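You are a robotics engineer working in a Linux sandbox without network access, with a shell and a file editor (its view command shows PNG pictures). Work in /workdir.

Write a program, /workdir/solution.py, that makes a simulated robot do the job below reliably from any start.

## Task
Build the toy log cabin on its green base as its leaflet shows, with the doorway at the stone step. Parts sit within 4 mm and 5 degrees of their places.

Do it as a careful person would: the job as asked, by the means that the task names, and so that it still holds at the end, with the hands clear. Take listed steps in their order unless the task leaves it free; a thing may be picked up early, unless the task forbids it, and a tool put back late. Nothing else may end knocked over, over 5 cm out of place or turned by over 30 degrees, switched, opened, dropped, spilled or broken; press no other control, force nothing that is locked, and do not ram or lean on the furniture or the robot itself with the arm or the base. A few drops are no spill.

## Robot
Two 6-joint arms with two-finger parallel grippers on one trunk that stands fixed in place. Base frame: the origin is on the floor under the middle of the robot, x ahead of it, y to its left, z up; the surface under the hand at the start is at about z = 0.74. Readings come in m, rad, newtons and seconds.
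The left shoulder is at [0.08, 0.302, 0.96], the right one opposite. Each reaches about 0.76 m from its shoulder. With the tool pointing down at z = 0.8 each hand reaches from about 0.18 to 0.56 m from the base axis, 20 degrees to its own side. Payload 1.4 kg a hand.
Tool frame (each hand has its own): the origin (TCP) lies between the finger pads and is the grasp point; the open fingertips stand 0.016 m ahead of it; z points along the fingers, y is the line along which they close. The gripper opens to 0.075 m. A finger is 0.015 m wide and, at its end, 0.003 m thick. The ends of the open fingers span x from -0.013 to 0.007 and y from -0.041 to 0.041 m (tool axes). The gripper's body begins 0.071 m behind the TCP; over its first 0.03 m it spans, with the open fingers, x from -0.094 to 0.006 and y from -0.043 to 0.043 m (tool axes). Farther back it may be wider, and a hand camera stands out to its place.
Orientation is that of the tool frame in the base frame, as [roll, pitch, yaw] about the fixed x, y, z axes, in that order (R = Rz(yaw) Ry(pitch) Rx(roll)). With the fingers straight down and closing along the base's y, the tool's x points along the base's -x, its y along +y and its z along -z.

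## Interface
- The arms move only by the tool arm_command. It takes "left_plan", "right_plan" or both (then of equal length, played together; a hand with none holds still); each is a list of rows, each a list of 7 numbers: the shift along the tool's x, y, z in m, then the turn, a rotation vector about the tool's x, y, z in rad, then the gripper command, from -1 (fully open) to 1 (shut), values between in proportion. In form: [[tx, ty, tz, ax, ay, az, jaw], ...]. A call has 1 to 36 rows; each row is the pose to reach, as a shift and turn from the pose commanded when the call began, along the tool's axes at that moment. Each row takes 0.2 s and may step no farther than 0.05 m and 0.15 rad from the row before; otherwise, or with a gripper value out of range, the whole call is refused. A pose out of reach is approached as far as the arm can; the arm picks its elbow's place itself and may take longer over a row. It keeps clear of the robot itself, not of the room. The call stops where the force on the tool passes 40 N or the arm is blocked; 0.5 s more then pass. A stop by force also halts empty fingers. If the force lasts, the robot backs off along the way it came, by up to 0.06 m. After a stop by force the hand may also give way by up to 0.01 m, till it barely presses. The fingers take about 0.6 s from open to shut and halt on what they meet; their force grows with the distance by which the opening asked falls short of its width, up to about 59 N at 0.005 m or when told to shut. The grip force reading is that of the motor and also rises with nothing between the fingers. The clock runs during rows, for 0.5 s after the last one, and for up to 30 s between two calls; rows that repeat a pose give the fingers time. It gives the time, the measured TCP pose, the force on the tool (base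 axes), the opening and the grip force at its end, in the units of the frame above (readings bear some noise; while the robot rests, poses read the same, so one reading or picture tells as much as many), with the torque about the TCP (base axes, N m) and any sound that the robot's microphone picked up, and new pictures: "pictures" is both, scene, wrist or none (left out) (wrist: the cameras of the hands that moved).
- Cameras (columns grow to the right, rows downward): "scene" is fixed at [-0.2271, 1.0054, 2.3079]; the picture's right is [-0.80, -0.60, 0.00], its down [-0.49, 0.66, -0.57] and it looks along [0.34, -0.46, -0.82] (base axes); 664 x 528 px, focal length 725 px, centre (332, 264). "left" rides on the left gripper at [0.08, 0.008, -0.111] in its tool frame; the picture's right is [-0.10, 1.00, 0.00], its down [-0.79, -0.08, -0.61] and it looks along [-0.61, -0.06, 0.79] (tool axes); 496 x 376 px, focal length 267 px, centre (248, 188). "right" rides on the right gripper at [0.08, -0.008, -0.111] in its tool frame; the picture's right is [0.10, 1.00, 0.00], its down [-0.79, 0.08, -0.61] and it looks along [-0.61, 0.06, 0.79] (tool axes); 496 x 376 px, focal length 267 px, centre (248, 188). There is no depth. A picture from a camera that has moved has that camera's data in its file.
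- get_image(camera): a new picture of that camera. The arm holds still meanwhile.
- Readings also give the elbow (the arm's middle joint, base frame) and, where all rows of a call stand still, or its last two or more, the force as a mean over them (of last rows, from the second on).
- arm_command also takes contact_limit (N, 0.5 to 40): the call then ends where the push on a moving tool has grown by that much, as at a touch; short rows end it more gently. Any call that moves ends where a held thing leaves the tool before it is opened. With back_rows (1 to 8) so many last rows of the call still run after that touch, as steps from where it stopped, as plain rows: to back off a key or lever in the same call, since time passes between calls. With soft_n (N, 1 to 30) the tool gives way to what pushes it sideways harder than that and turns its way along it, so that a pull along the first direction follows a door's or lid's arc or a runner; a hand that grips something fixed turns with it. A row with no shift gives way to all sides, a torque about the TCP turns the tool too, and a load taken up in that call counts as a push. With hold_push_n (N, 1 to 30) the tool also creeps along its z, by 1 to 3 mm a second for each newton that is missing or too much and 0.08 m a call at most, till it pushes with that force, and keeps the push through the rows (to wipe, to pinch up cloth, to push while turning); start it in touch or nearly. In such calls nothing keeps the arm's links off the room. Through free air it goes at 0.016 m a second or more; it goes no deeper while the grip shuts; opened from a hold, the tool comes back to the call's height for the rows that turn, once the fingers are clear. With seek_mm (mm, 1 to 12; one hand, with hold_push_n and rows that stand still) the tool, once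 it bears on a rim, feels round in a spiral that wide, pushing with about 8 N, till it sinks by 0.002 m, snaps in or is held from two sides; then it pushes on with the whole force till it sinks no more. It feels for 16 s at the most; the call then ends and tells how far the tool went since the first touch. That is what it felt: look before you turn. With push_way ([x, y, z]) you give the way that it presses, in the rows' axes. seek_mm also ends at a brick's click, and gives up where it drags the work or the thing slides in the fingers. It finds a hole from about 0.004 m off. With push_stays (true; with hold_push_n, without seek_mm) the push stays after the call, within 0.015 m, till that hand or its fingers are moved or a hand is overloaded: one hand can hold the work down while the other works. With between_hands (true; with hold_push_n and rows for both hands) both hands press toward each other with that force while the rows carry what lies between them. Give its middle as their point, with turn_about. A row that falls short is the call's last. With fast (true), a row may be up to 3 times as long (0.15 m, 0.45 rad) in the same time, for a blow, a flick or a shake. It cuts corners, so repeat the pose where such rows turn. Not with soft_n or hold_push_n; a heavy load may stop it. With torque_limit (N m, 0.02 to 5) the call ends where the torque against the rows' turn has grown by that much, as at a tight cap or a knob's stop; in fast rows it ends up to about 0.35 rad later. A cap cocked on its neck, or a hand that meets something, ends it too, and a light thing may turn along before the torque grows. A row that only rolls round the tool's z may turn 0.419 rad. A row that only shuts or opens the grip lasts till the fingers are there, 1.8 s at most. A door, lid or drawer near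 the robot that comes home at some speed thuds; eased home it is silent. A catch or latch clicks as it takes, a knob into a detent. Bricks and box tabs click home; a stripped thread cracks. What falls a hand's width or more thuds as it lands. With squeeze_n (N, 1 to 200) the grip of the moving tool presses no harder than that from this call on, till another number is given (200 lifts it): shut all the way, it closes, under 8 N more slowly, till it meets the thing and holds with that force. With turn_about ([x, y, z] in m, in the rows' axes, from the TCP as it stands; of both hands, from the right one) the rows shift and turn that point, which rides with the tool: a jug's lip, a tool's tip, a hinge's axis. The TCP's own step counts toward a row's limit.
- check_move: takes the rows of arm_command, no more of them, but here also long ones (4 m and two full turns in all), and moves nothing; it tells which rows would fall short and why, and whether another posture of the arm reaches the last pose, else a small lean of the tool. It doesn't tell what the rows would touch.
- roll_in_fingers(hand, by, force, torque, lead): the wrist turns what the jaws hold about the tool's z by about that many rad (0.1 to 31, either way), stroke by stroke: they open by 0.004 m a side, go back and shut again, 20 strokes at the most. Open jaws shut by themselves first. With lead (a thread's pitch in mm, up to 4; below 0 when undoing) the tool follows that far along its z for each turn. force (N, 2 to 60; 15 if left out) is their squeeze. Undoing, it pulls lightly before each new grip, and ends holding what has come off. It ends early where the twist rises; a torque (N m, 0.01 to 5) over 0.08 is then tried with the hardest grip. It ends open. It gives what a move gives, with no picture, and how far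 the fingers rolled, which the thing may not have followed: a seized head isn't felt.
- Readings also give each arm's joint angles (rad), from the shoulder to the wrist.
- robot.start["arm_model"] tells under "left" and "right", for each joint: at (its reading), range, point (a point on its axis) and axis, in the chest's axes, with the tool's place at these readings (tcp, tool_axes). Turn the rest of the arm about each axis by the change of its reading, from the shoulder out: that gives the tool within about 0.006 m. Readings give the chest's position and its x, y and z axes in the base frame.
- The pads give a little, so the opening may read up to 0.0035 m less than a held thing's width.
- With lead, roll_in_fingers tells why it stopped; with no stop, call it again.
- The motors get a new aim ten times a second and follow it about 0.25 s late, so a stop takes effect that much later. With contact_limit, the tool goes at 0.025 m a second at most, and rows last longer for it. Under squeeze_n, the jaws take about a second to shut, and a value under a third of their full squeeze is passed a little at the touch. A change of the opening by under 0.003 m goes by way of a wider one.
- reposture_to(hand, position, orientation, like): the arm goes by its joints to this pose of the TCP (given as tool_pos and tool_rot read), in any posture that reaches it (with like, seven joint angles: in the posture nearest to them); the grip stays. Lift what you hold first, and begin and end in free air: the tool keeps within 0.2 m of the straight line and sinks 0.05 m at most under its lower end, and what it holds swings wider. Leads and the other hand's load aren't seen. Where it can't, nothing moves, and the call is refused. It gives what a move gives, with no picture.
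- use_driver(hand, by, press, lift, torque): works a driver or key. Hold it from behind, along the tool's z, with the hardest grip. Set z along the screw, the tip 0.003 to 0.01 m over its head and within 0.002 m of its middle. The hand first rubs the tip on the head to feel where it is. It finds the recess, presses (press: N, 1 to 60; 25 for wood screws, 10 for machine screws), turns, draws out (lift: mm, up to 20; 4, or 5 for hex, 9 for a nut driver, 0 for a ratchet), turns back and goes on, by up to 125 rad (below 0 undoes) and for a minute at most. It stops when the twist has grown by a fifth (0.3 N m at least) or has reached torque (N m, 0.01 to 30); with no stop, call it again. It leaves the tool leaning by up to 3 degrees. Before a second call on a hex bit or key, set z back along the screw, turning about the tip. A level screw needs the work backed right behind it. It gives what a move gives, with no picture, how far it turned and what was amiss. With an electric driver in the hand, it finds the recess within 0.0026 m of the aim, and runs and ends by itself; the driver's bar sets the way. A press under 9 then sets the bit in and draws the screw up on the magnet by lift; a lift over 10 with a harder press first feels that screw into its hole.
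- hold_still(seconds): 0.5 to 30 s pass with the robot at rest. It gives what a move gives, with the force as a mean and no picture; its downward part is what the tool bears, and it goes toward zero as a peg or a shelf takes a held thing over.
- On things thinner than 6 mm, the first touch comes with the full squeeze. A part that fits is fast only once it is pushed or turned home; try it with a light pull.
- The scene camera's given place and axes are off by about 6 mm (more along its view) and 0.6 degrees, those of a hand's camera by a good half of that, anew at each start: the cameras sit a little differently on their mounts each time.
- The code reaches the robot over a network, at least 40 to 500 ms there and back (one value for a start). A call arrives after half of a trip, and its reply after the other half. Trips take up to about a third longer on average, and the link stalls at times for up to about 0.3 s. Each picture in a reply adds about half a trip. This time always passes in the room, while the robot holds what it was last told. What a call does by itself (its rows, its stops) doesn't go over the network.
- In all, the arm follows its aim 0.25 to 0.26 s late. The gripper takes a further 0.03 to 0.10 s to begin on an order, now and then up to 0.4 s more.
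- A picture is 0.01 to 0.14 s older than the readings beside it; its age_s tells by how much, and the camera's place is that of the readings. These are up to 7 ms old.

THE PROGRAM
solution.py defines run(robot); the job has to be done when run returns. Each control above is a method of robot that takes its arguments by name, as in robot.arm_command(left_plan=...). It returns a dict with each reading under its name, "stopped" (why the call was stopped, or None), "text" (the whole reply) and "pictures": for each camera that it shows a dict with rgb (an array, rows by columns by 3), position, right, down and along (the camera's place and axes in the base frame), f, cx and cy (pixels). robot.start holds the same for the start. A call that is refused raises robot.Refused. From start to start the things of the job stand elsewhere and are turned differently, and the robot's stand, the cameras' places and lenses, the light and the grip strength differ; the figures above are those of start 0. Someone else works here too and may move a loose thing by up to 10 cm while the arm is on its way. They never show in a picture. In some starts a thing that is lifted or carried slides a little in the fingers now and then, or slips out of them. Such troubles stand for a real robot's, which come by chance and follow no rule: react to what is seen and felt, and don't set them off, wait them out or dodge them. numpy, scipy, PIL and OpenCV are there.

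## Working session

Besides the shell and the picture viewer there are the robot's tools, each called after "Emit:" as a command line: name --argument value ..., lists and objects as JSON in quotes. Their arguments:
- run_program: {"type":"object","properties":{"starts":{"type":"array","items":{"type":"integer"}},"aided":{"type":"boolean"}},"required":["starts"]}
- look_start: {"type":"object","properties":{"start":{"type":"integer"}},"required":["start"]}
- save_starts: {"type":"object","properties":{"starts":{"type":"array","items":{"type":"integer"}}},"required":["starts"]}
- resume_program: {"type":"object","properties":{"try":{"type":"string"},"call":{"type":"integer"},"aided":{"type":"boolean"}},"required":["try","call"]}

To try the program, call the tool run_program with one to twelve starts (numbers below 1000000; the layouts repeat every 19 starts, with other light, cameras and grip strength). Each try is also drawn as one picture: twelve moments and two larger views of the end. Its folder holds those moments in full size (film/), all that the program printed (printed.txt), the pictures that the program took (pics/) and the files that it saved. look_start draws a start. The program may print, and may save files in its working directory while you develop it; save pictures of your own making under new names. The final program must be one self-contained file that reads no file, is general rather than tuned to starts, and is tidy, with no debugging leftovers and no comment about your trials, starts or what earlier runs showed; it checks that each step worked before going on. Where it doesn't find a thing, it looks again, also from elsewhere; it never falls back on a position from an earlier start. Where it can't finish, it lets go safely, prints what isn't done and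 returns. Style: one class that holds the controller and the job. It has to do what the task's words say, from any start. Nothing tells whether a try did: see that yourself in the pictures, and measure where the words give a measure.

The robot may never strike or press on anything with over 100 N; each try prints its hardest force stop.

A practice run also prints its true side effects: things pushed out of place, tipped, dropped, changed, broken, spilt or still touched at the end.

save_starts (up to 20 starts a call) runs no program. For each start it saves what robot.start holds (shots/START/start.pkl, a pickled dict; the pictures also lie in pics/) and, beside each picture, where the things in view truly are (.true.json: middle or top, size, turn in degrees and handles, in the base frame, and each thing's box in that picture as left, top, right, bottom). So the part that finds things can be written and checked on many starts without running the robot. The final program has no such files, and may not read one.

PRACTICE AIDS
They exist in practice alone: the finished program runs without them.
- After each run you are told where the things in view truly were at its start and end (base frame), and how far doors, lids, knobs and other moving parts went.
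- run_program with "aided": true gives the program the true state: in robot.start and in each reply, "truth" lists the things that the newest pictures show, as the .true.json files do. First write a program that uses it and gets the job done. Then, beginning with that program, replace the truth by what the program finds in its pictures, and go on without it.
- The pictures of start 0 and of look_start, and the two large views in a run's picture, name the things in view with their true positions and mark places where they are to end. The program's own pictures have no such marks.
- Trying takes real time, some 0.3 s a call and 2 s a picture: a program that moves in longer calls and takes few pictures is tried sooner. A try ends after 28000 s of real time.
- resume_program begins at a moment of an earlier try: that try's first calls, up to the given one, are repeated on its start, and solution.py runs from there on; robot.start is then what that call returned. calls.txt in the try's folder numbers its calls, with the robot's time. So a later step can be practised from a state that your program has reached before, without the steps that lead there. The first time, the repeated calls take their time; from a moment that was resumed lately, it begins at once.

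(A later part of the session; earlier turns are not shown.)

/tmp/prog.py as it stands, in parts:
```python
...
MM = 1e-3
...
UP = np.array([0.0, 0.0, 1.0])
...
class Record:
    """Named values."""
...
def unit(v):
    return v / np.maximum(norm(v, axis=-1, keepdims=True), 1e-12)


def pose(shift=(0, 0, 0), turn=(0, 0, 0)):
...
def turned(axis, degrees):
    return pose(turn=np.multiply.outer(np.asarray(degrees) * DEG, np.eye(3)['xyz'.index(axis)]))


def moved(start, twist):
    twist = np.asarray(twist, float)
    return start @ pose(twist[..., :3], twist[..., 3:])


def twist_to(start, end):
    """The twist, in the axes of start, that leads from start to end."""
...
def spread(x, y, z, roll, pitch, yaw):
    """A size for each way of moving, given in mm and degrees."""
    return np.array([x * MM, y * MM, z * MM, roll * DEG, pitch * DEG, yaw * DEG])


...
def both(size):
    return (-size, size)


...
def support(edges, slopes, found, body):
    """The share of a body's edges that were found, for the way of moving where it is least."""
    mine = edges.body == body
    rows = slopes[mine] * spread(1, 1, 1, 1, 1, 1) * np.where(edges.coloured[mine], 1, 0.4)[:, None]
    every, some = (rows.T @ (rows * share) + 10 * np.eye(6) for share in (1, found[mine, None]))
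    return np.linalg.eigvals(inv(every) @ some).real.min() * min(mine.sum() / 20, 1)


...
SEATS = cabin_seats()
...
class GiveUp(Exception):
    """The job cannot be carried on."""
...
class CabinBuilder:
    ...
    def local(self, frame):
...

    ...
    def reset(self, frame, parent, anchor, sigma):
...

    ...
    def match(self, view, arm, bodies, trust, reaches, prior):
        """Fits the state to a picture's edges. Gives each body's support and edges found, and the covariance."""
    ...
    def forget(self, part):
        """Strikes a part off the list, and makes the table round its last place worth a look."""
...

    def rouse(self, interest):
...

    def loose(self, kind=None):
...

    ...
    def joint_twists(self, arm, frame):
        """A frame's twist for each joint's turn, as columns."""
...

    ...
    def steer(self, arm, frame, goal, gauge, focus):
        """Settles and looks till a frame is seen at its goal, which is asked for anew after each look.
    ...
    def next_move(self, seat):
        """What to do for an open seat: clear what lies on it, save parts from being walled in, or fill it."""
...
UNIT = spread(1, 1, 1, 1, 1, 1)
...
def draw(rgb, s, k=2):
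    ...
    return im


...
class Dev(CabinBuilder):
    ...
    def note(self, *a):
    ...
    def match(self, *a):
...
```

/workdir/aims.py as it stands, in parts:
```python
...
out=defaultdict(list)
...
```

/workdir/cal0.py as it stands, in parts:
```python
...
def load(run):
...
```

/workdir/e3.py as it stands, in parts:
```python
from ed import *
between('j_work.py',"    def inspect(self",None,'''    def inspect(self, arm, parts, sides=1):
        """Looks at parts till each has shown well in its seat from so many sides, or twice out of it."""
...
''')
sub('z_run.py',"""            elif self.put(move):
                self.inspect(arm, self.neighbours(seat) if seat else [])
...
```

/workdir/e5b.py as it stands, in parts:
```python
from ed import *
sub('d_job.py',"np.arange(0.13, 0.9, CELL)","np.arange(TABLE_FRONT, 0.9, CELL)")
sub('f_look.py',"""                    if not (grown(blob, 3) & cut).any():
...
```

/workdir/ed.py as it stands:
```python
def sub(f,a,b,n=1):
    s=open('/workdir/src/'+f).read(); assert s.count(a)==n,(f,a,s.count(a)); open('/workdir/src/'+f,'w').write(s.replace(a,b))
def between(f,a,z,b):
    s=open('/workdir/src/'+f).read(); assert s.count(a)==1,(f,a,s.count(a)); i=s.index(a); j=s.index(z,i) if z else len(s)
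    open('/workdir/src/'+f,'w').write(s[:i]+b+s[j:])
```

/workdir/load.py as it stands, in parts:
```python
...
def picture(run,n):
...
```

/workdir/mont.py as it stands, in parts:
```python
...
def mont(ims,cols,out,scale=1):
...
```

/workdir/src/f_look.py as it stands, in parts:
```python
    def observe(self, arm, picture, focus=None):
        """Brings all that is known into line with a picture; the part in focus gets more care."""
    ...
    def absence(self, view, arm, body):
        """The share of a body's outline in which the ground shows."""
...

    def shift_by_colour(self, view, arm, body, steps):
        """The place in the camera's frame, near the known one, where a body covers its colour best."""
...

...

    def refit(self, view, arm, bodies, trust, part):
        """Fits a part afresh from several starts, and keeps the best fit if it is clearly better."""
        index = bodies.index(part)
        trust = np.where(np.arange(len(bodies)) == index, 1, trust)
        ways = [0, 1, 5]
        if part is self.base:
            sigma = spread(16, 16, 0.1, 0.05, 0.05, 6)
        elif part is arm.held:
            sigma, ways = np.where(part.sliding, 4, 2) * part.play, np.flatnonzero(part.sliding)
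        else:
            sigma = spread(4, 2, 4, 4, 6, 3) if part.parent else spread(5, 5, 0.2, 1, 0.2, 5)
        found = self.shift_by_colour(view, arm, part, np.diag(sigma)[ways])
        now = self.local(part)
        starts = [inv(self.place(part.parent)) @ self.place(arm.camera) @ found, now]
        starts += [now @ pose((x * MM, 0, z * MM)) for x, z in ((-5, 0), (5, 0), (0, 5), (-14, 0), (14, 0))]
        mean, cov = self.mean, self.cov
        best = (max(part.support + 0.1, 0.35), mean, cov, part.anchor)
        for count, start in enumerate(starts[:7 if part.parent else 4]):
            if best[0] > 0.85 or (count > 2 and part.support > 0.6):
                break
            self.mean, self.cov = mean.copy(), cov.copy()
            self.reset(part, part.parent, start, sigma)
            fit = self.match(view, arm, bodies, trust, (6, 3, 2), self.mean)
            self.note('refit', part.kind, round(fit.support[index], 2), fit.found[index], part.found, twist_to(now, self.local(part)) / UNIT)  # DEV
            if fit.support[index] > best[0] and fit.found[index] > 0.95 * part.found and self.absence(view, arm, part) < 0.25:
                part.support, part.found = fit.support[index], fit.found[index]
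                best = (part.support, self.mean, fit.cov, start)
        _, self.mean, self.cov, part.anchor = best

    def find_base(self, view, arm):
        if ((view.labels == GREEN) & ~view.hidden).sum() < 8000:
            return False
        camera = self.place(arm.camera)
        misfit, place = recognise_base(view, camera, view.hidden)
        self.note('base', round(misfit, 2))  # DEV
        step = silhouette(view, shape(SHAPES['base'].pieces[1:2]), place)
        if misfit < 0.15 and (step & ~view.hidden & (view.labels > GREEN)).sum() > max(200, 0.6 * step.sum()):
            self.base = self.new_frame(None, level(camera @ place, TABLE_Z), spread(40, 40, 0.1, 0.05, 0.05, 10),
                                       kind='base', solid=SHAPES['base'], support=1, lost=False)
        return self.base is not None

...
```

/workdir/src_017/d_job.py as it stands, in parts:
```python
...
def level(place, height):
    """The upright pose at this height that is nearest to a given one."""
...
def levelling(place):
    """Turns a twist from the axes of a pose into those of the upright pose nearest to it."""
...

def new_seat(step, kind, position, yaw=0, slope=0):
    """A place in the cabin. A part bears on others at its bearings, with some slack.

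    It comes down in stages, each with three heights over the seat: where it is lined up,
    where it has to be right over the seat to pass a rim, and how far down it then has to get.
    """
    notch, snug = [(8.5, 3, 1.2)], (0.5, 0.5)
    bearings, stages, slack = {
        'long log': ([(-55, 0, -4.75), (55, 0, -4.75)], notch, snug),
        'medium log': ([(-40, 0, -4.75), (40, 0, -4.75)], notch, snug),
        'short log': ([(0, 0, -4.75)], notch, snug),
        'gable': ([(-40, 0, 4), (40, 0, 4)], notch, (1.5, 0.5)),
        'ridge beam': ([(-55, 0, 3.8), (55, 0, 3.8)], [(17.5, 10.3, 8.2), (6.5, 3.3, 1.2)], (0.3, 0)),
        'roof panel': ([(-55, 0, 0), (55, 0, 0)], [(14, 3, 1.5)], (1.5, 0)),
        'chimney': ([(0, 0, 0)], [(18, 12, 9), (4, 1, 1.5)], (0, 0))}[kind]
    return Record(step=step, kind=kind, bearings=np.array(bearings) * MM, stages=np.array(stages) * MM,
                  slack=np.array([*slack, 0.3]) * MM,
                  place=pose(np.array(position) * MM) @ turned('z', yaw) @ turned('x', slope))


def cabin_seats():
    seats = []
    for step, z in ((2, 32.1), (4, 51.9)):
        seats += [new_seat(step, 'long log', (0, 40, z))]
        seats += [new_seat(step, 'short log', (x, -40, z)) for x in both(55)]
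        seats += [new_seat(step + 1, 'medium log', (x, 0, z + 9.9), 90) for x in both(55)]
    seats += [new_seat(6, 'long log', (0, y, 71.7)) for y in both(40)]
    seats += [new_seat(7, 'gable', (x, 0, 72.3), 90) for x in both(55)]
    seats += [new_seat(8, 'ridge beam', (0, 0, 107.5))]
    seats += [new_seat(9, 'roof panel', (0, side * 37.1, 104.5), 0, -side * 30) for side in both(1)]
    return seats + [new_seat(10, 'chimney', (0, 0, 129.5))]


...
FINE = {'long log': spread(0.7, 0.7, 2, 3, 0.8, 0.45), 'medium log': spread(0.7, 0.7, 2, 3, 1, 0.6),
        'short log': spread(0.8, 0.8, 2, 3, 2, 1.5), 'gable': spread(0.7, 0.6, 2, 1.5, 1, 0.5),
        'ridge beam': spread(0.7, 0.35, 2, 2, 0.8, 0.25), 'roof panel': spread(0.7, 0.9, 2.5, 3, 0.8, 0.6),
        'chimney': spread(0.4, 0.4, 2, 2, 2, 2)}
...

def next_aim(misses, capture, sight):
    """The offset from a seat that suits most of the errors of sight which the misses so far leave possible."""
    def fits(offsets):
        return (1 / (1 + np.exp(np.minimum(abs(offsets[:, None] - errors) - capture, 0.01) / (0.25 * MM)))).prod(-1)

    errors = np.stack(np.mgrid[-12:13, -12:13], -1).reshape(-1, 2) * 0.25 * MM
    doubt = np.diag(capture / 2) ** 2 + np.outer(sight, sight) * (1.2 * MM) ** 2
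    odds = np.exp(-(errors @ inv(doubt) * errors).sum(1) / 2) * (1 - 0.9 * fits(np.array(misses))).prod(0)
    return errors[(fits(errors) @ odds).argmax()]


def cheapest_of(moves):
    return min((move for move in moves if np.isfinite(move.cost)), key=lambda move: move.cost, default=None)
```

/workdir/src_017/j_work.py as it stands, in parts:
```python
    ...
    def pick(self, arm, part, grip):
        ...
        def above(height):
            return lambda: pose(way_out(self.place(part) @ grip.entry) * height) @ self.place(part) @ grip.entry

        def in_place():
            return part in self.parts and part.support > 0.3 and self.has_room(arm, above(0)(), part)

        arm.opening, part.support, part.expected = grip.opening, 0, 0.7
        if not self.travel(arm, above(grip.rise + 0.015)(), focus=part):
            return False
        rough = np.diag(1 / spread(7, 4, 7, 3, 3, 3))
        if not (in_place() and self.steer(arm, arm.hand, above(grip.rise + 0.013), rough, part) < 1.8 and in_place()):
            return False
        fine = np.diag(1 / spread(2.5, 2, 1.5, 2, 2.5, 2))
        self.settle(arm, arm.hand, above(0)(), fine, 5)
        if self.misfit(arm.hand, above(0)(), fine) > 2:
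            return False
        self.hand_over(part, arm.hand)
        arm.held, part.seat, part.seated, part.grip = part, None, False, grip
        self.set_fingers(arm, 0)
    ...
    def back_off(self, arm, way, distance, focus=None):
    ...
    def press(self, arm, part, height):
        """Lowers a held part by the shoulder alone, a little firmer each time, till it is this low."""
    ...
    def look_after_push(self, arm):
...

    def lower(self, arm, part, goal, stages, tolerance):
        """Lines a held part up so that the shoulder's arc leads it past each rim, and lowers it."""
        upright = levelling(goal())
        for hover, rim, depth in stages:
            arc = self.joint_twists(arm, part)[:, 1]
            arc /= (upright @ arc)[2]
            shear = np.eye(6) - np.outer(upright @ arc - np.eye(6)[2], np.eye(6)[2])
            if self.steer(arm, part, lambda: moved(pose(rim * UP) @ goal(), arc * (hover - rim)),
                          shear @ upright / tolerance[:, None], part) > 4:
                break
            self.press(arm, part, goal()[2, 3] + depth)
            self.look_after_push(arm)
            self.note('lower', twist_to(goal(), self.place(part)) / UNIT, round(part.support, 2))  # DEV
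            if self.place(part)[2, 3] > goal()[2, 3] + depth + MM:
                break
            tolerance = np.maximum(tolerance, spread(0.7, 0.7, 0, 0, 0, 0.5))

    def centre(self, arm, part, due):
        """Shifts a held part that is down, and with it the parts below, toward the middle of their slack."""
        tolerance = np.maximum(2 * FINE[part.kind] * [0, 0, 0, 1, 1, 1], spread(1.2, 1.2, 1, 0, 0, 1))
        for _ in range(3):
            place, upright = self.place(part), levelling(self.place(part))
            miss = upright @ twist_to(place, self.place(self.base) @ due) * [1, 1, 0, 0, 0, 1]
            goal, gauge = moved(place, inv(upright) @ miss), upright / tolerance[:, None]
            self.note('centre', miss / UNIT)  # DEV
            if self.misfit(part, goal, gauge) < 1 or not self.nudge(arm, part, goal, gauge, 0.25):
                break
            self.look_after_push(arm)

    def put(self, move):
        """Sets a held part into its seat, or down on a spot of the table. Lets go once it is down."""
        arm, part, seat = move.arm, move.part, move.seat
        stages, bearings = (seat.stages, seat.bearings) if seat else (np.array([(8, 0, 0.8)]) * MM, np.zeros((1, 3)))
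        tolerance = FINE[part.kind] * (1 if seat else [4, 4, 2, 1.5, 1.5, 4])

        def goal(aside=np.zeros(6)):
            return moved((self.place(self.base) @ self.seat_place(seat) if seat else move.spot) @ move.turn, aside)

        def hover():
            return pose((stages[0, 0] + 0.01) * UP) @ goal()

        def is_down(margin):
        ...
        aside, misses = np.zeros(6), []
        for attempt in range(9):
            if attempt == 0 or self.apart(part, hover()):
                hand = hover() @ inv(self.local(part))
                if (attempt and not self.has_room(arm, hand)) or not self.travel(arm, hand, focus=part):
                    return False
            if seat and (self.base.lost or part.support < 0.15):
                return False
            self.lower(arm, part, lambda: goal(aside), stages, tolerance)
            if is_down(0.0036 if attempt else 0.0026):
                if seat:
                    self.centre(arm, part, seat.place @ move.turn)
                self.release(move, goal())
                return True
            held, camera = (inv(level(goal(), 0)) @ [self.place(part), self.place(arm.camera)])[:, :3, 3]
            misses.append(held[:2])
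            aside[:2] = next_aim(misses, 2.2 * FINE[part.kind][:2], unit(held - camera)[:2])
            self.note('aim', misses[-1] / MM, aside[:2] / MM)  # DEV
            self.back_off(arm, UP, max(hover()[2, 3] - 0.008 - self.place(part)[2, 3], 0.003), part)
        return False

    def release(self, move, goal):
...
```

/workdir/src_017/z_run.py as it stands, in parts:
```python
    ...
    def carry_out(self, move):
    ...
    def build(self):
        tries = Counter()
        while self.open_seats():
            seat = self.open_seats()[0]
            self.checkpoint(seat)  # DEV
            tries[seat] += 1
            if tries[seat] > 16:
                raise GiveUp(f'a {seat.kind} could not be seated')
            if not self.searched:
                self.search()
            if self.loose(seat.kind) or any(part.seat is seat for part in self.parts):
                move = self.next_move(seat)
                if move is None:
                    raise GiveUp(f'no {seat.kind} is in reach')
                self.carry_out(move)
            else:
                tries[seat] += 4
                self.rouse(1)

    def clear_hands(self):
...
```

```bash
cd /workdir && cat > ap3.py <<'EOF'
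from ed import *
between('d_job.py','def new_seat(','def cabin_seats','''def new_stage(hover, rim, depth, capture):
    """A stretch of a part's way down, by three heights over its seat: where it is lined up, where it
    has to pass a rim, and how far down it then has to get. The rim takes in offsets (x, y) up to capture.
    """
    return Record(hover=hover * MM, rim=rim * MM, depth=depth * MM, capture=np.array(capture) * MM)


def new_seat(step, kind, position, yaw=0, slope=0):
    """A place in the cabin. A part comes down to it in stages, and bears on others with some slack."""
    notch, snug = [(8.5, 3, 1.2, (1.6, 1.6))], (0.5, 0.5)
    bearings, stages, slack = {
        'long log': ([(-55, 0, -4.75), (55, 0, -4.75)], notch, snug),
        'medium log': ([(-40, 0, -4.75), (40, 0, -4.75)], notch, snug),
        'short log': ([(0, 0, -4.75)], notch, snug),
        'gable': ([(-40, 0, 4), (40, 0, 4)], notch, (1.5, 0.5)),
        'ridge beam': ([(-55, 0, 3.8), (55, 0, 3.8)],
                       [(17.5, 10.3, 8.2, (3, 0.8)), (6.5, 3.3, 0, (1.2, 3))], (0.3, 0)),
        'roof panel': ([(-55, 0, 0), (55, 0, 0)], [(15, 6.5, 1.5, (1.6, 2))], (1.5, 0)),
        'chimney': ([(0, 0, 0)], [(18, 12, 9, (0.9, 0.9)), (4, 1, 1.5, (0.9, 0.9))], (0, 0))}[kind]
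    return Record(step=step, kind=kind, bearings=np.array(bearings) * MM, slack=np.array([*slack, 0.3]) * MM,
                  stages=[new_stage(*stage) for stage in stages],
                  place=pose(np.array(position) * MM) @ turned('z', yaw) @ turned('x', slope))


''')
between('d_job.py','def next_aim(','def cheapest_of','''def next_aim(misses, stages, sight):
    """The offset from a seat that suits most of the errors of sight which the misses so far leave possible."""
    def fits(offset, capture):
        return (1 / (1 + np.exp(np.minimum(abs(offset - errors) - capture, 0.01) / (0.25 * MM)))).prod(-1)

    errors = np.stack(np.mgrid[-12:13, -12:13], -1).reshape(-1, 2) * 0.25 * MM
    capture = np.min([stage.capture for stage in stages], 0)
    doubt = np.diag(capture / 2) ** 2 + np.outer(sight, sight) * (1.2 * MM) ** 2
    odds = np.exp(-(errors @ inv(doubt) * errors).sum(1) / 2)
    for offset, stage in misses:
        odds *= 1 - 0.9 * fits(offset, stage.capture)
    return errors[(fits(errors[:, None], capture) @ odds).argmax()]


''')
between('j_work.py','    def lower(','    def centre(','''    def lower(self, arm, part, goal, stages, tolerance):
        """Lines a held part up so that the shoulder's arc leads it past each rim, and lowers it.

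        Gives how far beside its goal the part was headed in the last stage that it came to, and that stage.
        """
        def lined_up():
            return moved(pose(stage.rim * UP) @ goal(), arc * (stage.hover - stage.rim))

        def height():
            return (self.place(part) - goal())[2, 3]

        upright = levelling(goal())
        for stage in [stage for stage in stages[:-1] if height() > stage.rim - MM] + stages[-1:]:
            if stage is not stages[0]:
                tolerance = np.maximum(tolerance, spread(0.7, 0.7, 0, 0, 0, 0.5))
            arc = self.joint_twists(arm, part)[:, 1]
            arc /= (upright @ arc)[2]
            sheared = (np.eye(6) - np.outer(upright @ arc - np.eye(6)[2], np.eye(6)[2])) @ upright
            misfit = self.steer(arm, part, lined_up, sheared / tolerance[:, None], part)
            offset = (sheared @ twist_to(lined_up(), self.place(part)))[:2]
            if misfit > 4:
                break
            self.press(arm, part, goal()[2, 3] + stage.depth)
            self.look_after_push(arm)
            self.note('lower', offset / MM, twist_to(goal(), self.place(part)) / UNIT, round(part.support, 2))  # DEV
            if height() > stage.depth + MM:
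                break
        return offset, stage

''')
sub('j_work.py',"""        tolerance = np.maximum(2 * FINE[part.kind] * [0, 0, 0, 1, 1, 1], spread(1.2, 1.2, 1, 0, 0, 1))
""","""        across = 0.7 if part.kind == 'gable' else 1.2
        tolerance = np.maximum(2 * FINE[part.kind] * [0, 0, 0, 1, 1, 1], spread(1.2, across, 1, 0, 0, 1))
""")
sub('j_work.py',"""        stages, bearings = (seat.stages, seat.bearings) if seat else (np.array([(8, 0, 0.8)]) * MM, np.zeros((1, 3)))
""","""        stages = seat.stages if seat else [new_stage(8, 0, 0.8, (4, 4))]
        bearings = seat.bearings if seat else np.zeros((1, 3))
""")
sub('j_work.py',"pose((stages[0, 0] + 0.01) * UP)","pose((stages[0].hover + 0.01) * UP)")
sub('j_work.py',"            self.lower(arm, part, lambda","            offset, stage = self.lower(arm, part, lambda")
between('j_work.py',"            held, camera = (inv(level","        return False\n\n    def release",'''            held, camera = (inv(level(goal(), 0)) @ [self.place(part), self.place(arm.camera)])[:, :3, 3]
            misses.append((aside[:2] + offset, stage))
            aside[:2] = next_aim(misses, stages, unit(held - camera)[:2])
            self.note('aim', stages.index(stage), misses[-1][0] / MM, aside[:2] / MM)  # DEV
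            stage = stage if attempt % 3 < 2 else stages[0]
            self.back_off(arm, UP, max(goal()[2, 3] + stage.hover + MM - held[2], 0.003), part)
''')
sub('z_run.py',"""            if self.loose(seat.kind) or any(part.seat is seat for part in self.parts):
                move = self.next_move(seat)
                if move is None:
                    raise GiveUp(f'no {seat.kind} is in reach')
                self.carry_out(move)
            else:
                tries[seat] += 4
                self.rouse(1)
""","""            known = self.loose(seat.kind) or any(part.seat is seat for part in self.parts)
            move = self.next_move(seat) if known else None
            if move:
                self.carry_out(move)
            else:
                tries[seat] += 4
                for part in self.loose(seat.kind):
                    self.forget(part)
                self.rouse(1)
""")
EOF
python3 ap3.py; sed -n '/def put/,/def release/p' src/j_work.py
```

```text
    def put(self, move):
        """Sets a held part into its seat, or down on a spot of the table. Lets go once it is down."""
        arm, part, seat = move.arm, move.part, move.seat
        stages = seat.stages if seat else [new_stage(8, 0, 0.8, (4, 4))]
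        bearings = seat.bearings if seat else np.zeros((1, 3))
        tolerance = FINE[part.kind] * (1 if seat else [4, 4, 2, 1.5, 1.5, 4])

        def goal(aside=np.zeros(6)):
            return moved((self.place(self.base) @ self.seat_place(seat) if seat else move.spot) @ move.turn, aside)

        def hover():
            return pose((stages[0].hover + 0.01) * UP) @ goal()

        def is_down(margin):
            miss = carry(self.place(part), bearings) - carry(goal(), bearings)
            return miss[:, 2].max() < margin and (not seat or abs(miss).max() < 0.005)

        aside, misses = np.zeros(6), []
        for attempt in range(9):
            if attempt == 0 or self.apart(part, hover()):
                hand = hover() @ inv(self.local(part))
                if (attempt and not self.has_room(arm, hand)) or not self.travel(arm, hand, focus=part):
                    return False
            if seat and (self.base.lost or part.support < 0.15):
                return False
            offset, stage = self.lower(arm, part, lambda: goal(aside), stages, tolerance)
            if is_down(0.0036 if attempt else 0.0026):
                if seat:
                    self.centre(arm, part, seat.place @ move.turn)
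                self.release(move, goal())
                return True
            held, camera = (inv(level(goal(), 0)) @ [self.place(part), self.place(arm.camera)])[:, :3, 3]
            misses.append((aside[:2] + offset, stage))
            aside[:2] = next_aim(misses, stages, unit(held - camera)[:2])
            self.note('aim', stages.index(stage), misses[-1][0] / MM, aside[:2] / MM)  # DEV
            stage = stage if attempt % 3 < 2 else stages[0]
            self.back_off(arm, UP, max(goal()[2, 3] + stage.hover + MM - held[2], 0.003), part)
        return False

    def release(self, move, goal):
```

```bash
cd /workdir; ls -la /tmp/rh*.pkl; ps aux | grep rh.py | head; grep -c " refit " runs/017_*/log.txt; for d in runs/017_*; do grep " refit " $d/log.txt | awk '{print $2}' | sort -u | wc -l; done | paste -s
```

```text
-rw-r--r-- 1 agent agent 97288 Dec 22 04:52 /tmp/rh1.pkl
agent    10168  0.0  0.0   4320  2636 ?        S    05:01   0:00 grep rh.py
runs/017_start14/log.txt:127
runs/017_start15/log.txt:139
runs/017_start16/log.txt:140
runs/017_start17/log.txt:31
runs/017_start18/log.txt:85
runs/017_start2/log.txt:379
runs/017_start28/log.txt:94
runs/017_start29/log.txt:74
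runs/017_start30/log.txt:304
runs/017_start32/log.txt:81
runs/017_start46/log.txt:58
runs/017_start7/log.txt:90
29	31	35	6	19	76	23	17	59	18	14	22
```

```bash
cd /workdir && cat > rh2.py <<'EOF'
import pickle,glob,numpy as np,sys
np.set_printoptions(precision=1,suppress=True,linewidth=220,sign=' ',floatmode='fixed')
O=[o for f in sorted(glob.glob('/tmp/rh[01].pkl')) for o in pickle.load(open(f,'rb'))]
print(len(O))
for tag,kind,label,rows in O:
    cur=rows[0]; old=None; th=max(cur[0]+0.1,0.35)
    for k,r in enumerate(rows[1:8]):
        if th>0.85 or (k>2 and (old[0] if old else cur[0])>0.6): break
        if r[0]>th and r[2]>0.95*(old or cur)[2] and r[4]<0.25: old=r; th=r[0]
    m=lambda r:(r[1]+0.25*r[0])
    ok=[r for r in rows[1:] if r[4]<0.25 and r[2]>0.95*cur[2]]
    new=max(ok,key=m) if ok else None
    if new is not None and m(new)<m(cur)+0.06: new=None
    a=(old or cur); b=(new or cur)
    if abs(a[3]-b[3]).max()>1.5:
        f=lambda r:'%.2f/%.2f/%d %s'%(r[0],r[1],r[2],r[3])
        print(tag[0][9:],tag[1],kind[:5],'cur',f(cur),'| old',f(old) if old else '-','| new',f(new) if new else '-',[i for i,r in enumerate(rows) if abs(r[3]-b[3]).max()<1])
EOF
python3 rh2.py
```

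```text
47
29 225 chimn cur 0.55/0.70/49 [ 0.0 -0.1 -5.2  0.2 -3.7 -0.1] | old 0.82/0.78/68 [-2.5 -0.2 -2.5  0.3 -1.3 -0.0] | new 0.90/0.80/69 [-3.5 -0.1  0.2  0.1 -1.3 -0.1] [5, 8]
7 62 short cur 0.68/0.94/155 [-0.4  0.0  0.2 -0.6 -1.5  0.0] | old 0.82/0.95/164 [-0.3 -0.0  0.0  2.7 -1.3  0.1] | new 0.94/0.98/160 [ 0.2 -0.1 -0.3  0.9 -1.4  0.0] [2, 4, 8, 9]
```

```bash
cd /workdir && python3 rh2.py | cut -c1-260; env | grep -i thread
```

```text
163
14 83 mediu cur 0.67/0.64/91 [-1.0  0.2  0.5 -0.9  0.6  0.4] | old 0.81/0.81/113 [-2.3  0.2  0.7  1.5  1.1  0.4] | new 0.77/0.84/139 [-1.0 -0.2  3.6  0.2 -1.2  0.2] [5]
14 147 ridge cur 0.21/0.73/142 [ 2.1 -0.2  2.7  0.3 -0.9 -0.1] | old 0.38/0.72/138 [ 3.5  0.1  5.2  0.4 -0.9  0.1] | new - [0, 8]
16 23 short cur 0.14/0.24/23 [ 0.3  0.5 -0.1 -0.0  1.1 -0.2] | old 1.00/1.00/83 [-6.4  0.6  0.5 -2.8  1.1 -0.3] | new 1.00/1.00/88 [-4.7  0.4  1.3 -4.1  0.9 -0.5] [2, 8]
16 84 short cur 0.55/0.80/69 [-0.5 -0.3  0.0  0.4 -0.6  0.2] | old 0.79/0.84/79 [-0.8 -0.2 -0.0  1.7 -0.1  0.6] | new 0.87/0.86/81 [ 2.6 -0.4 -1.4  2.0 -0.7  0.9] [4]
16 152 long  cur 0.56/0.74/201 [-1.8 -0.1 -0.9 -0.9 -0.1 -0.2] | old 0.86/0.86/212 [-2.6  0.2 -0.3  3.2  1.2 -0.4] | new 0.89/0.87/239 [-2.6  0.2 -0.2 -0.5  1.3 -0.3] [2, 8]
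16 153 long  cur 0.53/0.76/169 [-1.8 -0.1  0.1  4.2  0.7 -0.1] | old 0.64/0.82/183 [-1.8 -0.0  0.2  2.9  0.9 -0.2] | new 0.67/0.86/221 [-2.0  0.1  0.1 -3.6  1.0 -0.2] [8]
16 179 ridge cur 0.47/0.65/77 [-0.4 -0.1  2.3  0.1  0.1 -0.3] | old - | new 0.57/0.75/88 [-2.8 -0.1  3.4  0.0  0.2 -0.5] [1, 2]
18 152 ridge cur 0.48/0.82/125 [ 0.3  0.2  1.1 -0.2 -1.8 -0.1] | old 0.62/0.78/124 [-2.8  0.0 -0.1 -0.1 -0.8 -0.4] | new - [0, 2]
28 108 gable cur 0.48/0.59/103 [ 0.9 -0.1 -0.8  0.2  0.4  0.3] | old - | new 0.35/0.78/152 [-4.5 -0.2  2.4  0.2  1.1  0.3] [3]
28 134 ridge cur 0.61/0.79/119 [-1.3  0.2 -0.6 -0.1 -0.0  0.2] | old 0.81/0.88/136 [-1.4  0.3 -1.9  0.2  1.7  0.2] | new 0.93/0.89/131 [-1.8  0.3  2.0 -0.0  1.4  0.3] [5]
30 109 gable cur 0.22/0.49/90 [-1.4 -0.1 -1.0  0.1 -0.7  0.2] | old - | new 0.72/0.96/142 [ -1.7   0.0 -16.6   0.2   0.1   0.0] [11, 12]
30 110 gable cur 0.13/0.59/168 [-1.0 -0.0 -1.3  0.1 -0.5 -0.0] | old - | new 0.73/0.93/263 [ -1.0   0.2 -17.2  -0.0  -0.4   0.1] [11, 12]
30 113 gable cur 0.16/0.46/83 [-1.3 -0.1 -1.3  0.1 -0.6  0.3] | old - | new 0.93/0.99/252 [ -1.8  -0.1 -16.0  -0.2   0.1   0.2] [11, 12]
30 114 gable cur 0.16/0.44/79 [-1.3 -0.1 -1.3  0.1 -0.7  0.3] | old - | new 0.81/0.98/149 [ -1.8  -0.2 -16.1  -0.2   0.2   0.1] [11, 12]
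30 115 gable cur 0.16/0.44/79 [-1.2 -0.1 -1.3  0.1 -0.7  0.3] | old - | new 0.76/0.98/179 [ -1.8   0.1 -16.0   0.1   0.1   0.2] [11, 12]
30 116 gable cur 0.14/0.41/74 [-1.1 -0.1 -1.3  0.1 -0.7  0.3] | old - | new 0.81/0.98/149 [ -1.7  -0.2 -16.1  -0.2   0.1   0.1] [11, 12]
30 117 gable cur 0.16/0.44/80 [-1.3 -0.0 -1.3  0.1 -0.5  0.3] | old - | new 1.00/1.00/272 [ -2.0  -0.1 -16.3  -0.5   0.6   0.2] [11, 12]
30 118 gable cur 0.16/0.44/79 [-1.1 -0.0 -1.3  0.1 -0.5  0.4] | old - | new 0.94/1.00/271 [ -2.0  -0.1 -16.3  -0.5   0.6   0.2] [11, 12]
30 119 gable cur 0.16/0.44/79 [-1.3 -0.0 -1.2  0.1 -0.6  0.3] | old - | new 1.00/1.00/271 [ -2.0  -0.1 -16.4  -0.5   0.6   0.2] [1, 11, 12]
30 120 gable cur 0.15/0.43/77 [-1.2 -0.0 -1.3  0.1 -0.6  0.3] | old - | new 1.00/1.00/271 [ -1.9  -0.1 -16.4  -0.5   0.5   0.2] [11, 12]
30 121 gable cur 0.14/0.39/71 [-1.0 -0.0 -1.2  0.1 -0.5  0.3] | old - | new 1.00/1.00/271 [ -1.9  -0.1 -16.3  -0.5   0.5   0.2] [1, 11, 12]
30 122 gable cur 0.16/0.44/80 [-1.3 -0.0 -1.2  0.0 -0.5  0.4] | old - | new 1.00/1.00/295 [ -2.3  -0.1 -16.4  -0.5   1.0   0.3] [11, 12]
30 123 gable cur 0.16/0.44/80 [-1.2 -0.0 -1.2  0.0 -0.5  0.4] | old - | new 1.00/1.00/300 [ -2.4  -0.1 -16.3  -0.5   1.1   0.3] [11, 12]
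30 124 gable cur 0.16/0.44/80 [-1.3 -0.0 -1.2 -0.0 -0.5  0.4] | old - | new 1.00/1.00/299 [ -2.4  -0.1 -16.3  -0.5   1.1   0.3] [11, 12]
30 125 gable cur 0.16/0.44/80 [-1.2 -0.0 -1.2 -0.1 -0.5  0.4] | old - | new 1.00/1.00/300 [ -2.5  -0.1 -16.3  -0.5   1.2   0.4] [11, 12]
30 126 gable cur 0.15/0.44/79 [-1.2 -0.0 -1.2 -0.0 -0.5  0.4] | old - | new 1.00/1.00/170 [ -2.6  -0.1 -16.1  -0.1   1.2   0.1] [11, 12]
30 127 gable cur 0.15/0.44/79 [-1.2 -0.0 -1.3 -0.0 -0.4  0.4] | old - | new 1.00/1.00/170 [ -2.6  -0.1 -16.2  -0.1   1.2   0.3] [1, 11, 12]
30 128 gable cur 0.15/0.44/79 [-1.2 -0.0 -1.2 -0.0 -0.4  0.5] | old - | new 1.00/1.00/171 [ -2.7  -0.1 -16.1  -0.1   1.3   0.3] [1, 11, 12]
30 150 gable cur 0.30/0.89/256 [-2.1  0.4  1.2 -0.3  2.2 -0.5] | old - | new 0.47/0.94/275 [-2.0  0.5 -2.1 -0.1 -0.1 -0.5] [8]
30 279 chimn cur 0.06/0.31/19 [-0.0  0.3 -1.5 -0.6  0.1  0.0] | old 0.41/0.47/30 [ 0.6 -8.7 -2.9 -2.0  0.5 -0.2] | new 0.37/0.51/32 [ 1.3 -1.0 -1.8 -0.2  0.7 -0.5] [2, 8]
46 60 mediu cur 0.44/0.80/121 [-1.4  0.2 -0.6  0.3  0.4 -0.1] | old 0.59/0.76/117 [-2.2 -0.1  3.7 -0.7 -1.3 -0.3] | new - [0, 2, 9]
46 112 mediu cur 0.08/0.62/108 [-3.6 -0.2 -0.4  0.4 -0.5 -0.0] | old 0.77/0.79/144 [-0.8 -0.3 -2.2  2.9 -0.3 -0.1] | new 0.93/0.92/155 [-0.9 -0.1  0.8  1.5  1.4 -0.2] [8]
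46 153 ridge cur 0.24/0.76/91 [ 0.1  0.1  1.1 -0.0  0.7  0.0] | old 0.51/0.85/99 [-0.3 -0.0 -0.7  0.2  1.8 -0.1] | new 0.84/0.87/99 [-0.2 -0.3 -4.9  0.7  2.5 -0.2] [9]
29 225 chimn cur 0.55/0.70/49 [ 0.0 -0.1 -5.2  0.2 -3.7 -0.1] | old 0.82/0.78/68 [-2.5 -0.2 -2.5  0.3 -1.3 -0.0] | new 0.90/0.80/69 [-3.5 -0.1  0.2  0.1 -1.3 -0.1] [5, 8]
7 62 short cur 0.68/0.94/155 [-0.4  0.0  0.2 -0.6 -1.5  0.0] | old 0.82/0.95/164 [-0.3 -0.0  0.0  2.7 -1.3  0.1] | new 0.94/0.98/160 [ 0.2 -0.1 -0.3  0.9 -1.4  0.0] [2, 4, 8, 9]
```

```bash
cd /workdir && cat > ap4.py <<'EOF'
from ed import *
between('f_look.py',"        now = self.local(part)\n","            if best[0] > 0.85",'''        now, along = self.local(part), np.eye(3)[ways[0]]
        starts = [inv(self.place(part.parent)) @ self.place(arm.camera) @ found, now]
        if part is arm.held:
            starts += [inv(part.grip.tool) @ pose(-drop * MM * UP) for drop in range(0, 21, 5)]
        shifts = [*both(5 * along), 5 * UP, *both(14 * along)]
        starts += [now @ pose(shift * MM) for shift in shifts[:5 if part.parent else 2]]
        mean, cov = self.mean, self.cov
        best = (max(part.support + 0.1, 0.35), mean, cov, part.anchor)
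        for count, start in enumerate(starts):
''')
EOF
python3 ap4.py; export OMP_NUM_THREADS=1 OPENBLAS_NUM_THREADS=1; cat > t5.py <<'EOF'
from load import *
for r,n in (('017_start30',109),('017_start30',150),('017_start30',279),('017_start16',23),('017_start46',112),('017_start46',153)):
    b,arm,p,f=picture(r,n); b.quiet=True; t=time.process_time(); b.observe(arm,p,f); q=arm.held
    print(r,n,q.kind,'%.1fs'%(time.process_time()-t),round(q.support,2),twist_to(inv(q.grip.tool),b.local(q))/UNIT)
EOF
python3 t5.py; sed -i '1i import os; os.environ["OMP_NUM_THREADS"]=os.environ["OPENBLAS_NUM_THREADS"]="1"' load.py; cat aims.py; cat sm.py
```

```text
017_start30 109 gable 2.8s 0.72 [ -1.7   0.  -16.6   0.2   0.1   0. ]
017_start30 150 gable 12.8s 0.47 [-2.   0.5 -2.1 -0.1 -0.1 -0.5]
017_start30 279 chimney 1.8s 0.41 [ 0.6 -8.7 -2.9 -2.   0.5 -0.2]
017_start16 23 short log 0.8s 1.0 [-6.4  0.6  0.5 -2.8  1.1 -0.3]
017_start46 112 medium log 2.8s 0.93 [-0.9 -0.1  0.8  1.5  1.4 -0.2]
017_start46 153 ridge beam 5.3s 0.84 [-0.2 -0.3 -4.9  0.7  2.5 -0.2]
import sys,glob,re
from collections import defaultdict
out=defaultdict(list)
for d in sorted(glob.glob('/workdir/runs/%s_*'%sys.argv[1])):
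    if d.endswith('start2') and sys.argv[1]=='017': continue
    L=open(d+'/log.txt').read().split('\n'); cur=None
    for i,l in enumerate(L):
        if ' plan ' in l:
            m=re.match(r'c(\d+) p(\d+) plan (\w+) .*?(left|right) (\S+) .*\] (\(.*\)) (.*)',l); cur=[d.split('_')[-1][5:],'c'+m[1],m[4][0],m[6].replace(' ',''),m[7] if 'seat' in m[7] else 'spot']; out[m[3]].append(cur)
        if ' lower ' in l:
            v=re.search(r'\[(.*)\] (\S+)',l); cur.append('\n      '+' '.join(v[1].split())+' s'+v[2])
        if ' aim ' in l: cur.append(' MISS '+l.split('aim')[1])
for k,v in out.items():
    if len(sys.argv)>2 and k not in sys.argv[2:]: continue
    bad=[c for c in v if any('MISS' in x for x in c)]
    print('==',k,len(v),'with misses',len(bad))
    for c in bad: print(' ',*c)
import sys,re,glob
# one line per move: what was planned, how many calls it took, lowerings, centrings, trouble
for run in sys.argv[1:]:
    for d in sorted(glob.glob('/workdir/runs/%s*'%run)):
        L=open(d+'/log.txt').read().split('\n')[:-1]; print('==',d.split('/')[-1],L[-1].split()[:2])
        idx=[i for i,l in enumerate(L) if ' plan ' in l]+[len(L)-1]; out=[]
        for i,j in zip(idx,idx[1:]):
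            seg=L[i:j]; c=int(L[j].split()[0][1:])-int(L[i].split()[0][1:]); cnt=lambda t:sum(' '+t in l for l in seg)
            m=re.match(r'c(\d+) p(\d+) plan (\w+) .*?(left|right) (\S+) .*\) (.*)',L[i])
            flags=''.join(' '+t+('x%d'%cnt(t) if cnt(t)>1 else '') for t in ('STOP','SLIPPED','forget','survey') if cnt(t))
            out.append('c%s %s%s %s>%s %dc%s%s%s'%(m[1],m[3][:3],m[4][0].upper(),m[5],m[6].replace('seat ','') if 'seat' in m[6] else 'spot',c,' L%d'%cnt('lower') if cnt('gripped') else ' NOPICK',' C%d'%(cnt('centre')-1) if cnt('centre')>1 else '',flags))
        print(' | '.join(out))
```

```bash
cd /workdir && cat > ap5.py <<'EOF'
from ed import *
sub('f_look.py',"""            if fit.support[index] > best[0] and fit.found[index] > 0.95 * part.found and self.absence(view, arm, part) < 0.25:
""","""            slide = min(abs(twist_to(now, self.local(part))[2]), 0.01) * (part is arm.held)
            if (fit.support[index] > best[0] and fit.found[index] > (0.95 + 40 * slide) * part.found
                    and self.absence(view, arm, part) < 0.25):
""")
sub('f_look.py','''"""Fits a part afresh from several starts, and keeps the best fit if it is clearly better."""''','''"""Fits a part afresh from several starts, and keeps the best fit if it is clearly better.

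        The farther a fit has a part slide down in the fingers, the more edges have to bear it out.
        """''')
EOF
python3 ap5.py; python3 t5.py; sed -i 's/v=re.search(r.\\\[(.\*)\\\] (\\S+).,l)/v=re.search(r"\\] \\[(.*)\\] (\\S+)",l) or re.search(r"\\[(.*)\\] (\\S+)",l)/' aims.py; grep -n "v=re" aims.py; python3 - <<'EOF'
from load import *
S=SEATS[14]; print(S.kind)
for m in ([((0,0),0)],[((0,0),1)],[((0,0.0),0),((0,-1),0)],[((0,0),1),((1.2,0),1)]):
    print(m,next_aim([(np.array(o)*MM,S.stages[k]) for o,k in m],S.stages,np.array([0.7,0.1]))/MM)
S=SEATS[0]
for m in ([((0,0),0)],[((0,0),0),((-1.5,0),0)]):
    print(m,next_aim([(np.array(o)*MM,S.stages[k]) for o,k in m],S.stages,np.array([0.7,0.1]))/MM)
print(next_aim([(np.zeros(2),new_stage(8,0,.8,(4,4)))],[new_stage(8,0,.8,(4,4))],np.array([.7,.1]))/MM)
EOF
```

```text
017_start30 109 gable 2.2s 0.72 [ -1.7   0.  -16.6   0.2   0.1   0. ]
017_start30 150 gable 12.8s 0.3 [-2.1  0.4  1.2 -0.3  2.2 -0.5]
017_start30 279 chimney 1.8s 0.41 [ 0.6 -8.7 -2.9 -2.   0.5 -0.2]
017_start16 23 short log 0.7s 1.0 [-6.4  0.6  0.5 -2.8  1.1 -0.3]
017_start46 112 medium log 2.8s 0.93 [-0.9 -0.1  0.8  1.5  1.4 -0.2]
017_start46 153 ridge beam 13.6s 0.51 [-0.3 -0.  -0.7  0.2  1.8 -0.1]
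11:            v=re.search(r"\] \[(.*)\] (\S+)",l) or re.search(r"\[(.*)\] (\S+)",l); cur.append('\n      '+' '.join(v[1].split())+' s'+v[2])
ridge beam
[((0, 0), 0)] [0. 0.]
[((0, 0), 1)] [0.8 0. ]
[((0, 0.0), 0), ((0, -1), 0)] [0.2 0.2]
[((0, 0), 1), ((1.2, 0), 1)] [-1.2  0. ]
[((0, 0), 0)] [0. 0.]
[((0, 0), 0), ((-1.5, 0), 0)] [1.2 0.2]
[0. 0.]
```

```bash
cd /workdir && cat > t6.py <<'EOF'
from load import *
ims=[]
for n in (150,156):
  for z in (None,0):
    b,arm,p,f=picture('017_start30',n); b.quiet=True; q=arm.held; q.expected=0
    if z is not None: b.reset(q,q.parent,inv(q.grip.tool)@pose((-2*MM,0,-2*MM)),q.play*2)
    b.observe(arm,p,f); print(n,round(q.support,2),q.found,twist_to(inv(q.grip.tool),b.local(q))/UNIT)
    ims.append(draw((255*(p['rgb']/255.)**0.7),b.shown,3)[60:760,200:1400])
mont(ims,2,'v/a.png',0.8)
EOF
python3 t6.py
```

```text
150 0.3 256.0 [-2.1  0.4  1.2 -0.3  2.2 -0.5]
150 0.48 278.0 [-2.1  0.4 -2.2 -0.1 -0.  -0.5]
156 0.37 239.0 [-2.1  0.2  1.6 -0.3  2.2 -0.2]
156 0.42 262.0 [-2.1  0.2 -2.1 -0.1 -0.2 -0.3]
```

View /workdir/v/a.png

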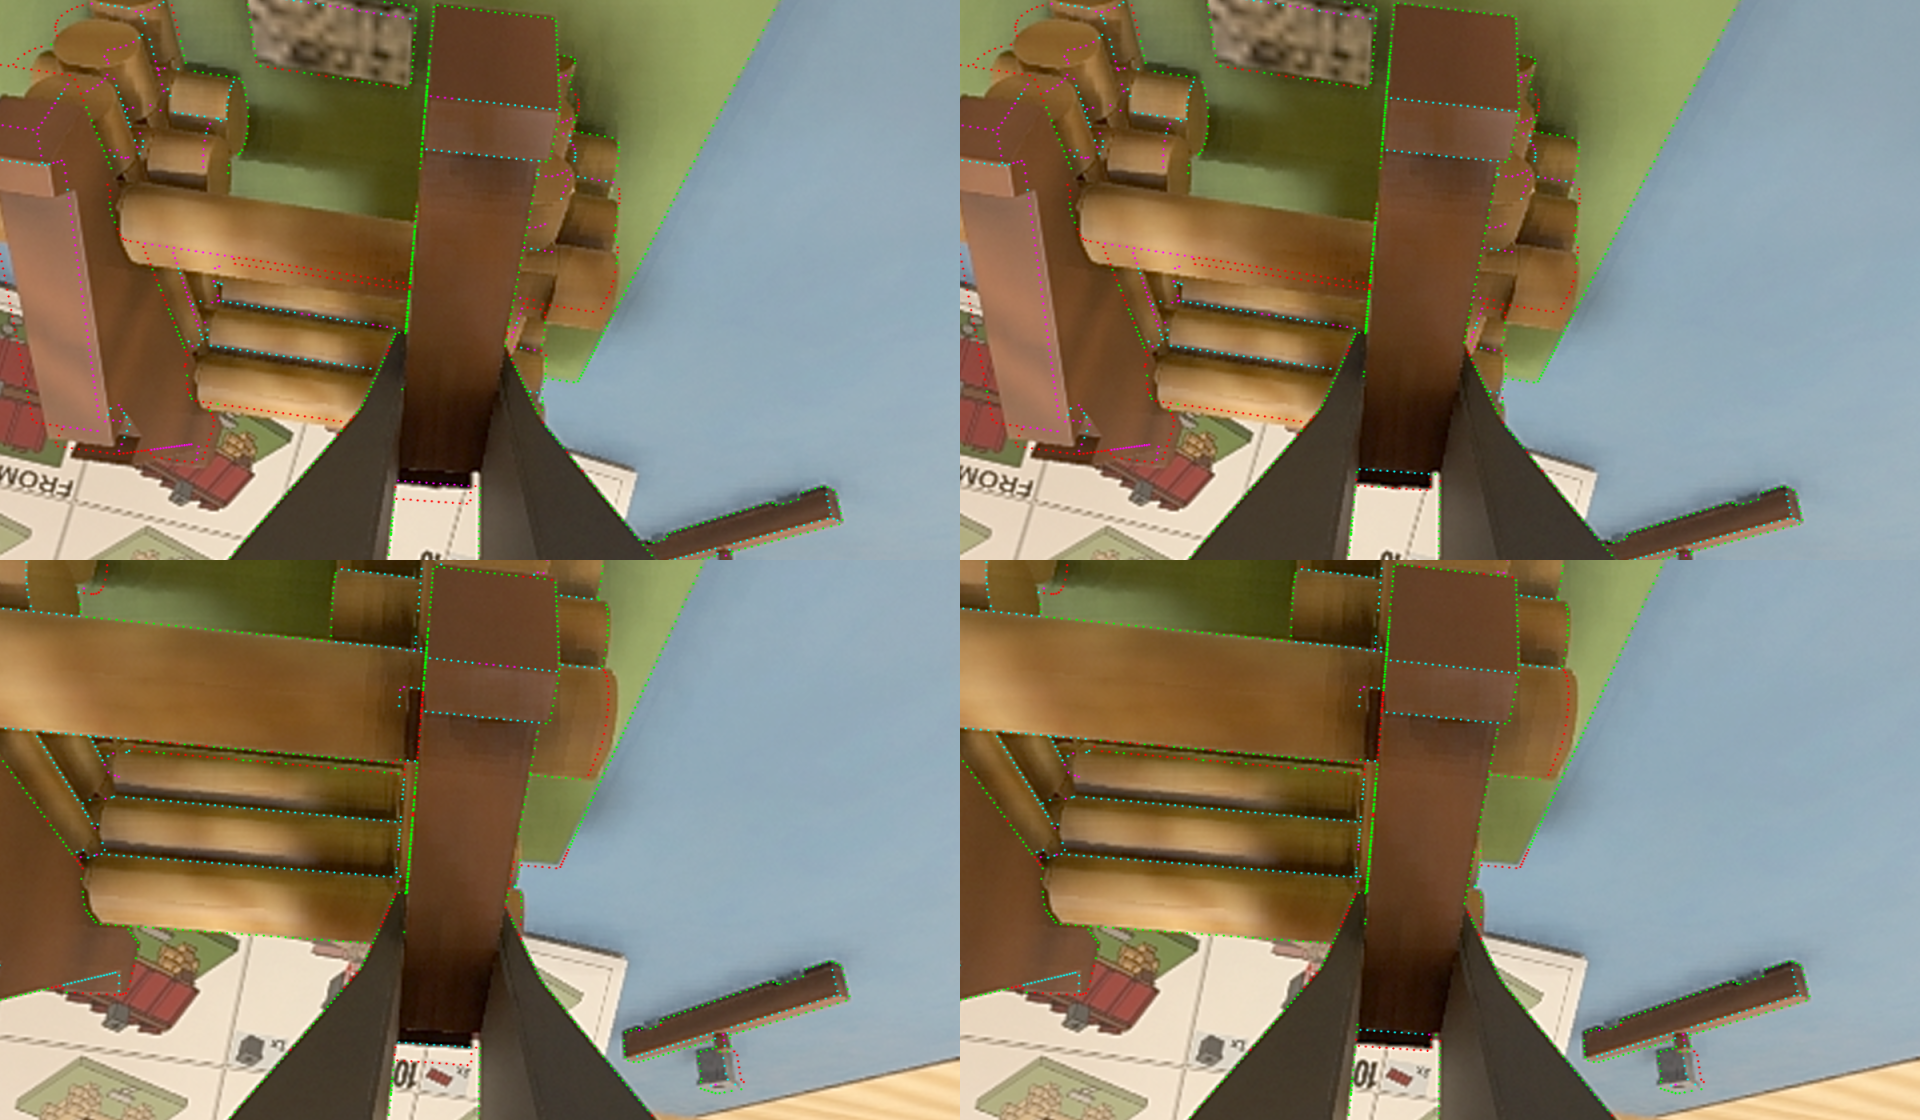

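```bash
cd /workdir && cat > ap6.py <<'EOF'
from ed import *
between('f_look.py',"    def refit(","    def find_base",'''    def refit(self, view, arm, bodies, trust, part):
        """Fits a part afresh from several starts, and keeps the best fit if it is clearly better.

        The farther a fit has a held part slide from where it was gripped, the more edges have to bear it out.
        """
        def slide():
            return abs((part.grip.tool @ self.local(part))[2, 3]) if part is arm.held else 0

        index = bodies.index(part)
        trust = np.where(np.arange(len(bodies)) == index, 1, trust)
        sigma, ways = spread(4, 2, 4, 4, 6, 3) if part.parent else spread(5, 5, 0.2, 1, 0.2, 5), [0, 1, 5]
        starts = [self.local(part)]
        if part is self.base:
            sigma = spread(16, 16, 0.1, 0.05, 0.05, 6)
        elif part is arm.held:
            sigma, ways = np.where(part.sliding, 4, 2) * part.play, np.flatnonzero(part.sliding)
            starts += [inv(part.grip.tool) @ pose(-drop * MM * UP) for drop in range(0, 21, 5)]
        along = np.eye(3)[ways[0]] * MM
        shifts = [-5 * along, 5 * along, 5 * MM * UP, -14 * along, 14 * along]
        starts += [starts[0] @ pose(shift) for shift in shifts[:5 if part.parent else 2]]
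        found = self.place(arm.camera) @ self.shift_by_colour(view, arm, part, np.diag(sigma)[ways])
        mean, cov, slid = self.mean, self.cov, slide()
        best = (max(part.support + 0.1, 0.35), mean, cov, part.anchor)
        for count, start in enumerate([inv(self.place(part.parent)) @ found, *starts]):
            if best[0] > 0.85 or (count > 2 and part.support > 0.6):
                break
            self.mean, self.cov = mean.copy(), cov.copy()
            self.reset(part, part.parent, start, sigma)
            fit = self.match(view, arm, bodies, trust, (6, 3, 2), self.mean)
            self.note('refit', part.kind, round(fit.support[index], 2), fit.found[index], part.found, twist_to(starts[0], self.local(part)) / UNIT)  # DEV
            needed = (0.95 + 40 * np.clip(slide() - slid, 0, 0.01)) * part.found
            if fit.support[index] > best[0] and fit.found[index] > needed and self.absence(view, arm, part) < 0.25:
                part.support, part.found, slid = fit.support[index], fit.found[index], slide()
                best = (part.support, self.mean, fit.cov, start)
        _, self.mean, self.cov, part.anchor = best

''')
EOF
python3 ap6.py; python3 t5.py
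```

```text
017_start30 109 gable 2.6s 0.72 [ -1.7   0.  -16.6   0.2   0.1   0. ]
017_start30 150 gable 13.4s 0.47 [-2.   0.5 -2.1 -0.1 -0.1 -0.5]
017_start30 279 chimney 1.5s 0.41 [ 0.6 -8.7 -2.9 -2.   0.5 -0.2]
017_start16 23 short log 0.8s 1.0 [-6.4  0.6  0.5 -2.8  1.1 -0.3]
017_start46 112 medium log 3.4s 0.93 [-0.9 -0.1  0.8  1.5  1.4 -0.2]
017_start46 153 ridge beam 15.2s 0.51 [-0.3 -0.  -0.7  0.2  1.8 -0.1]
```

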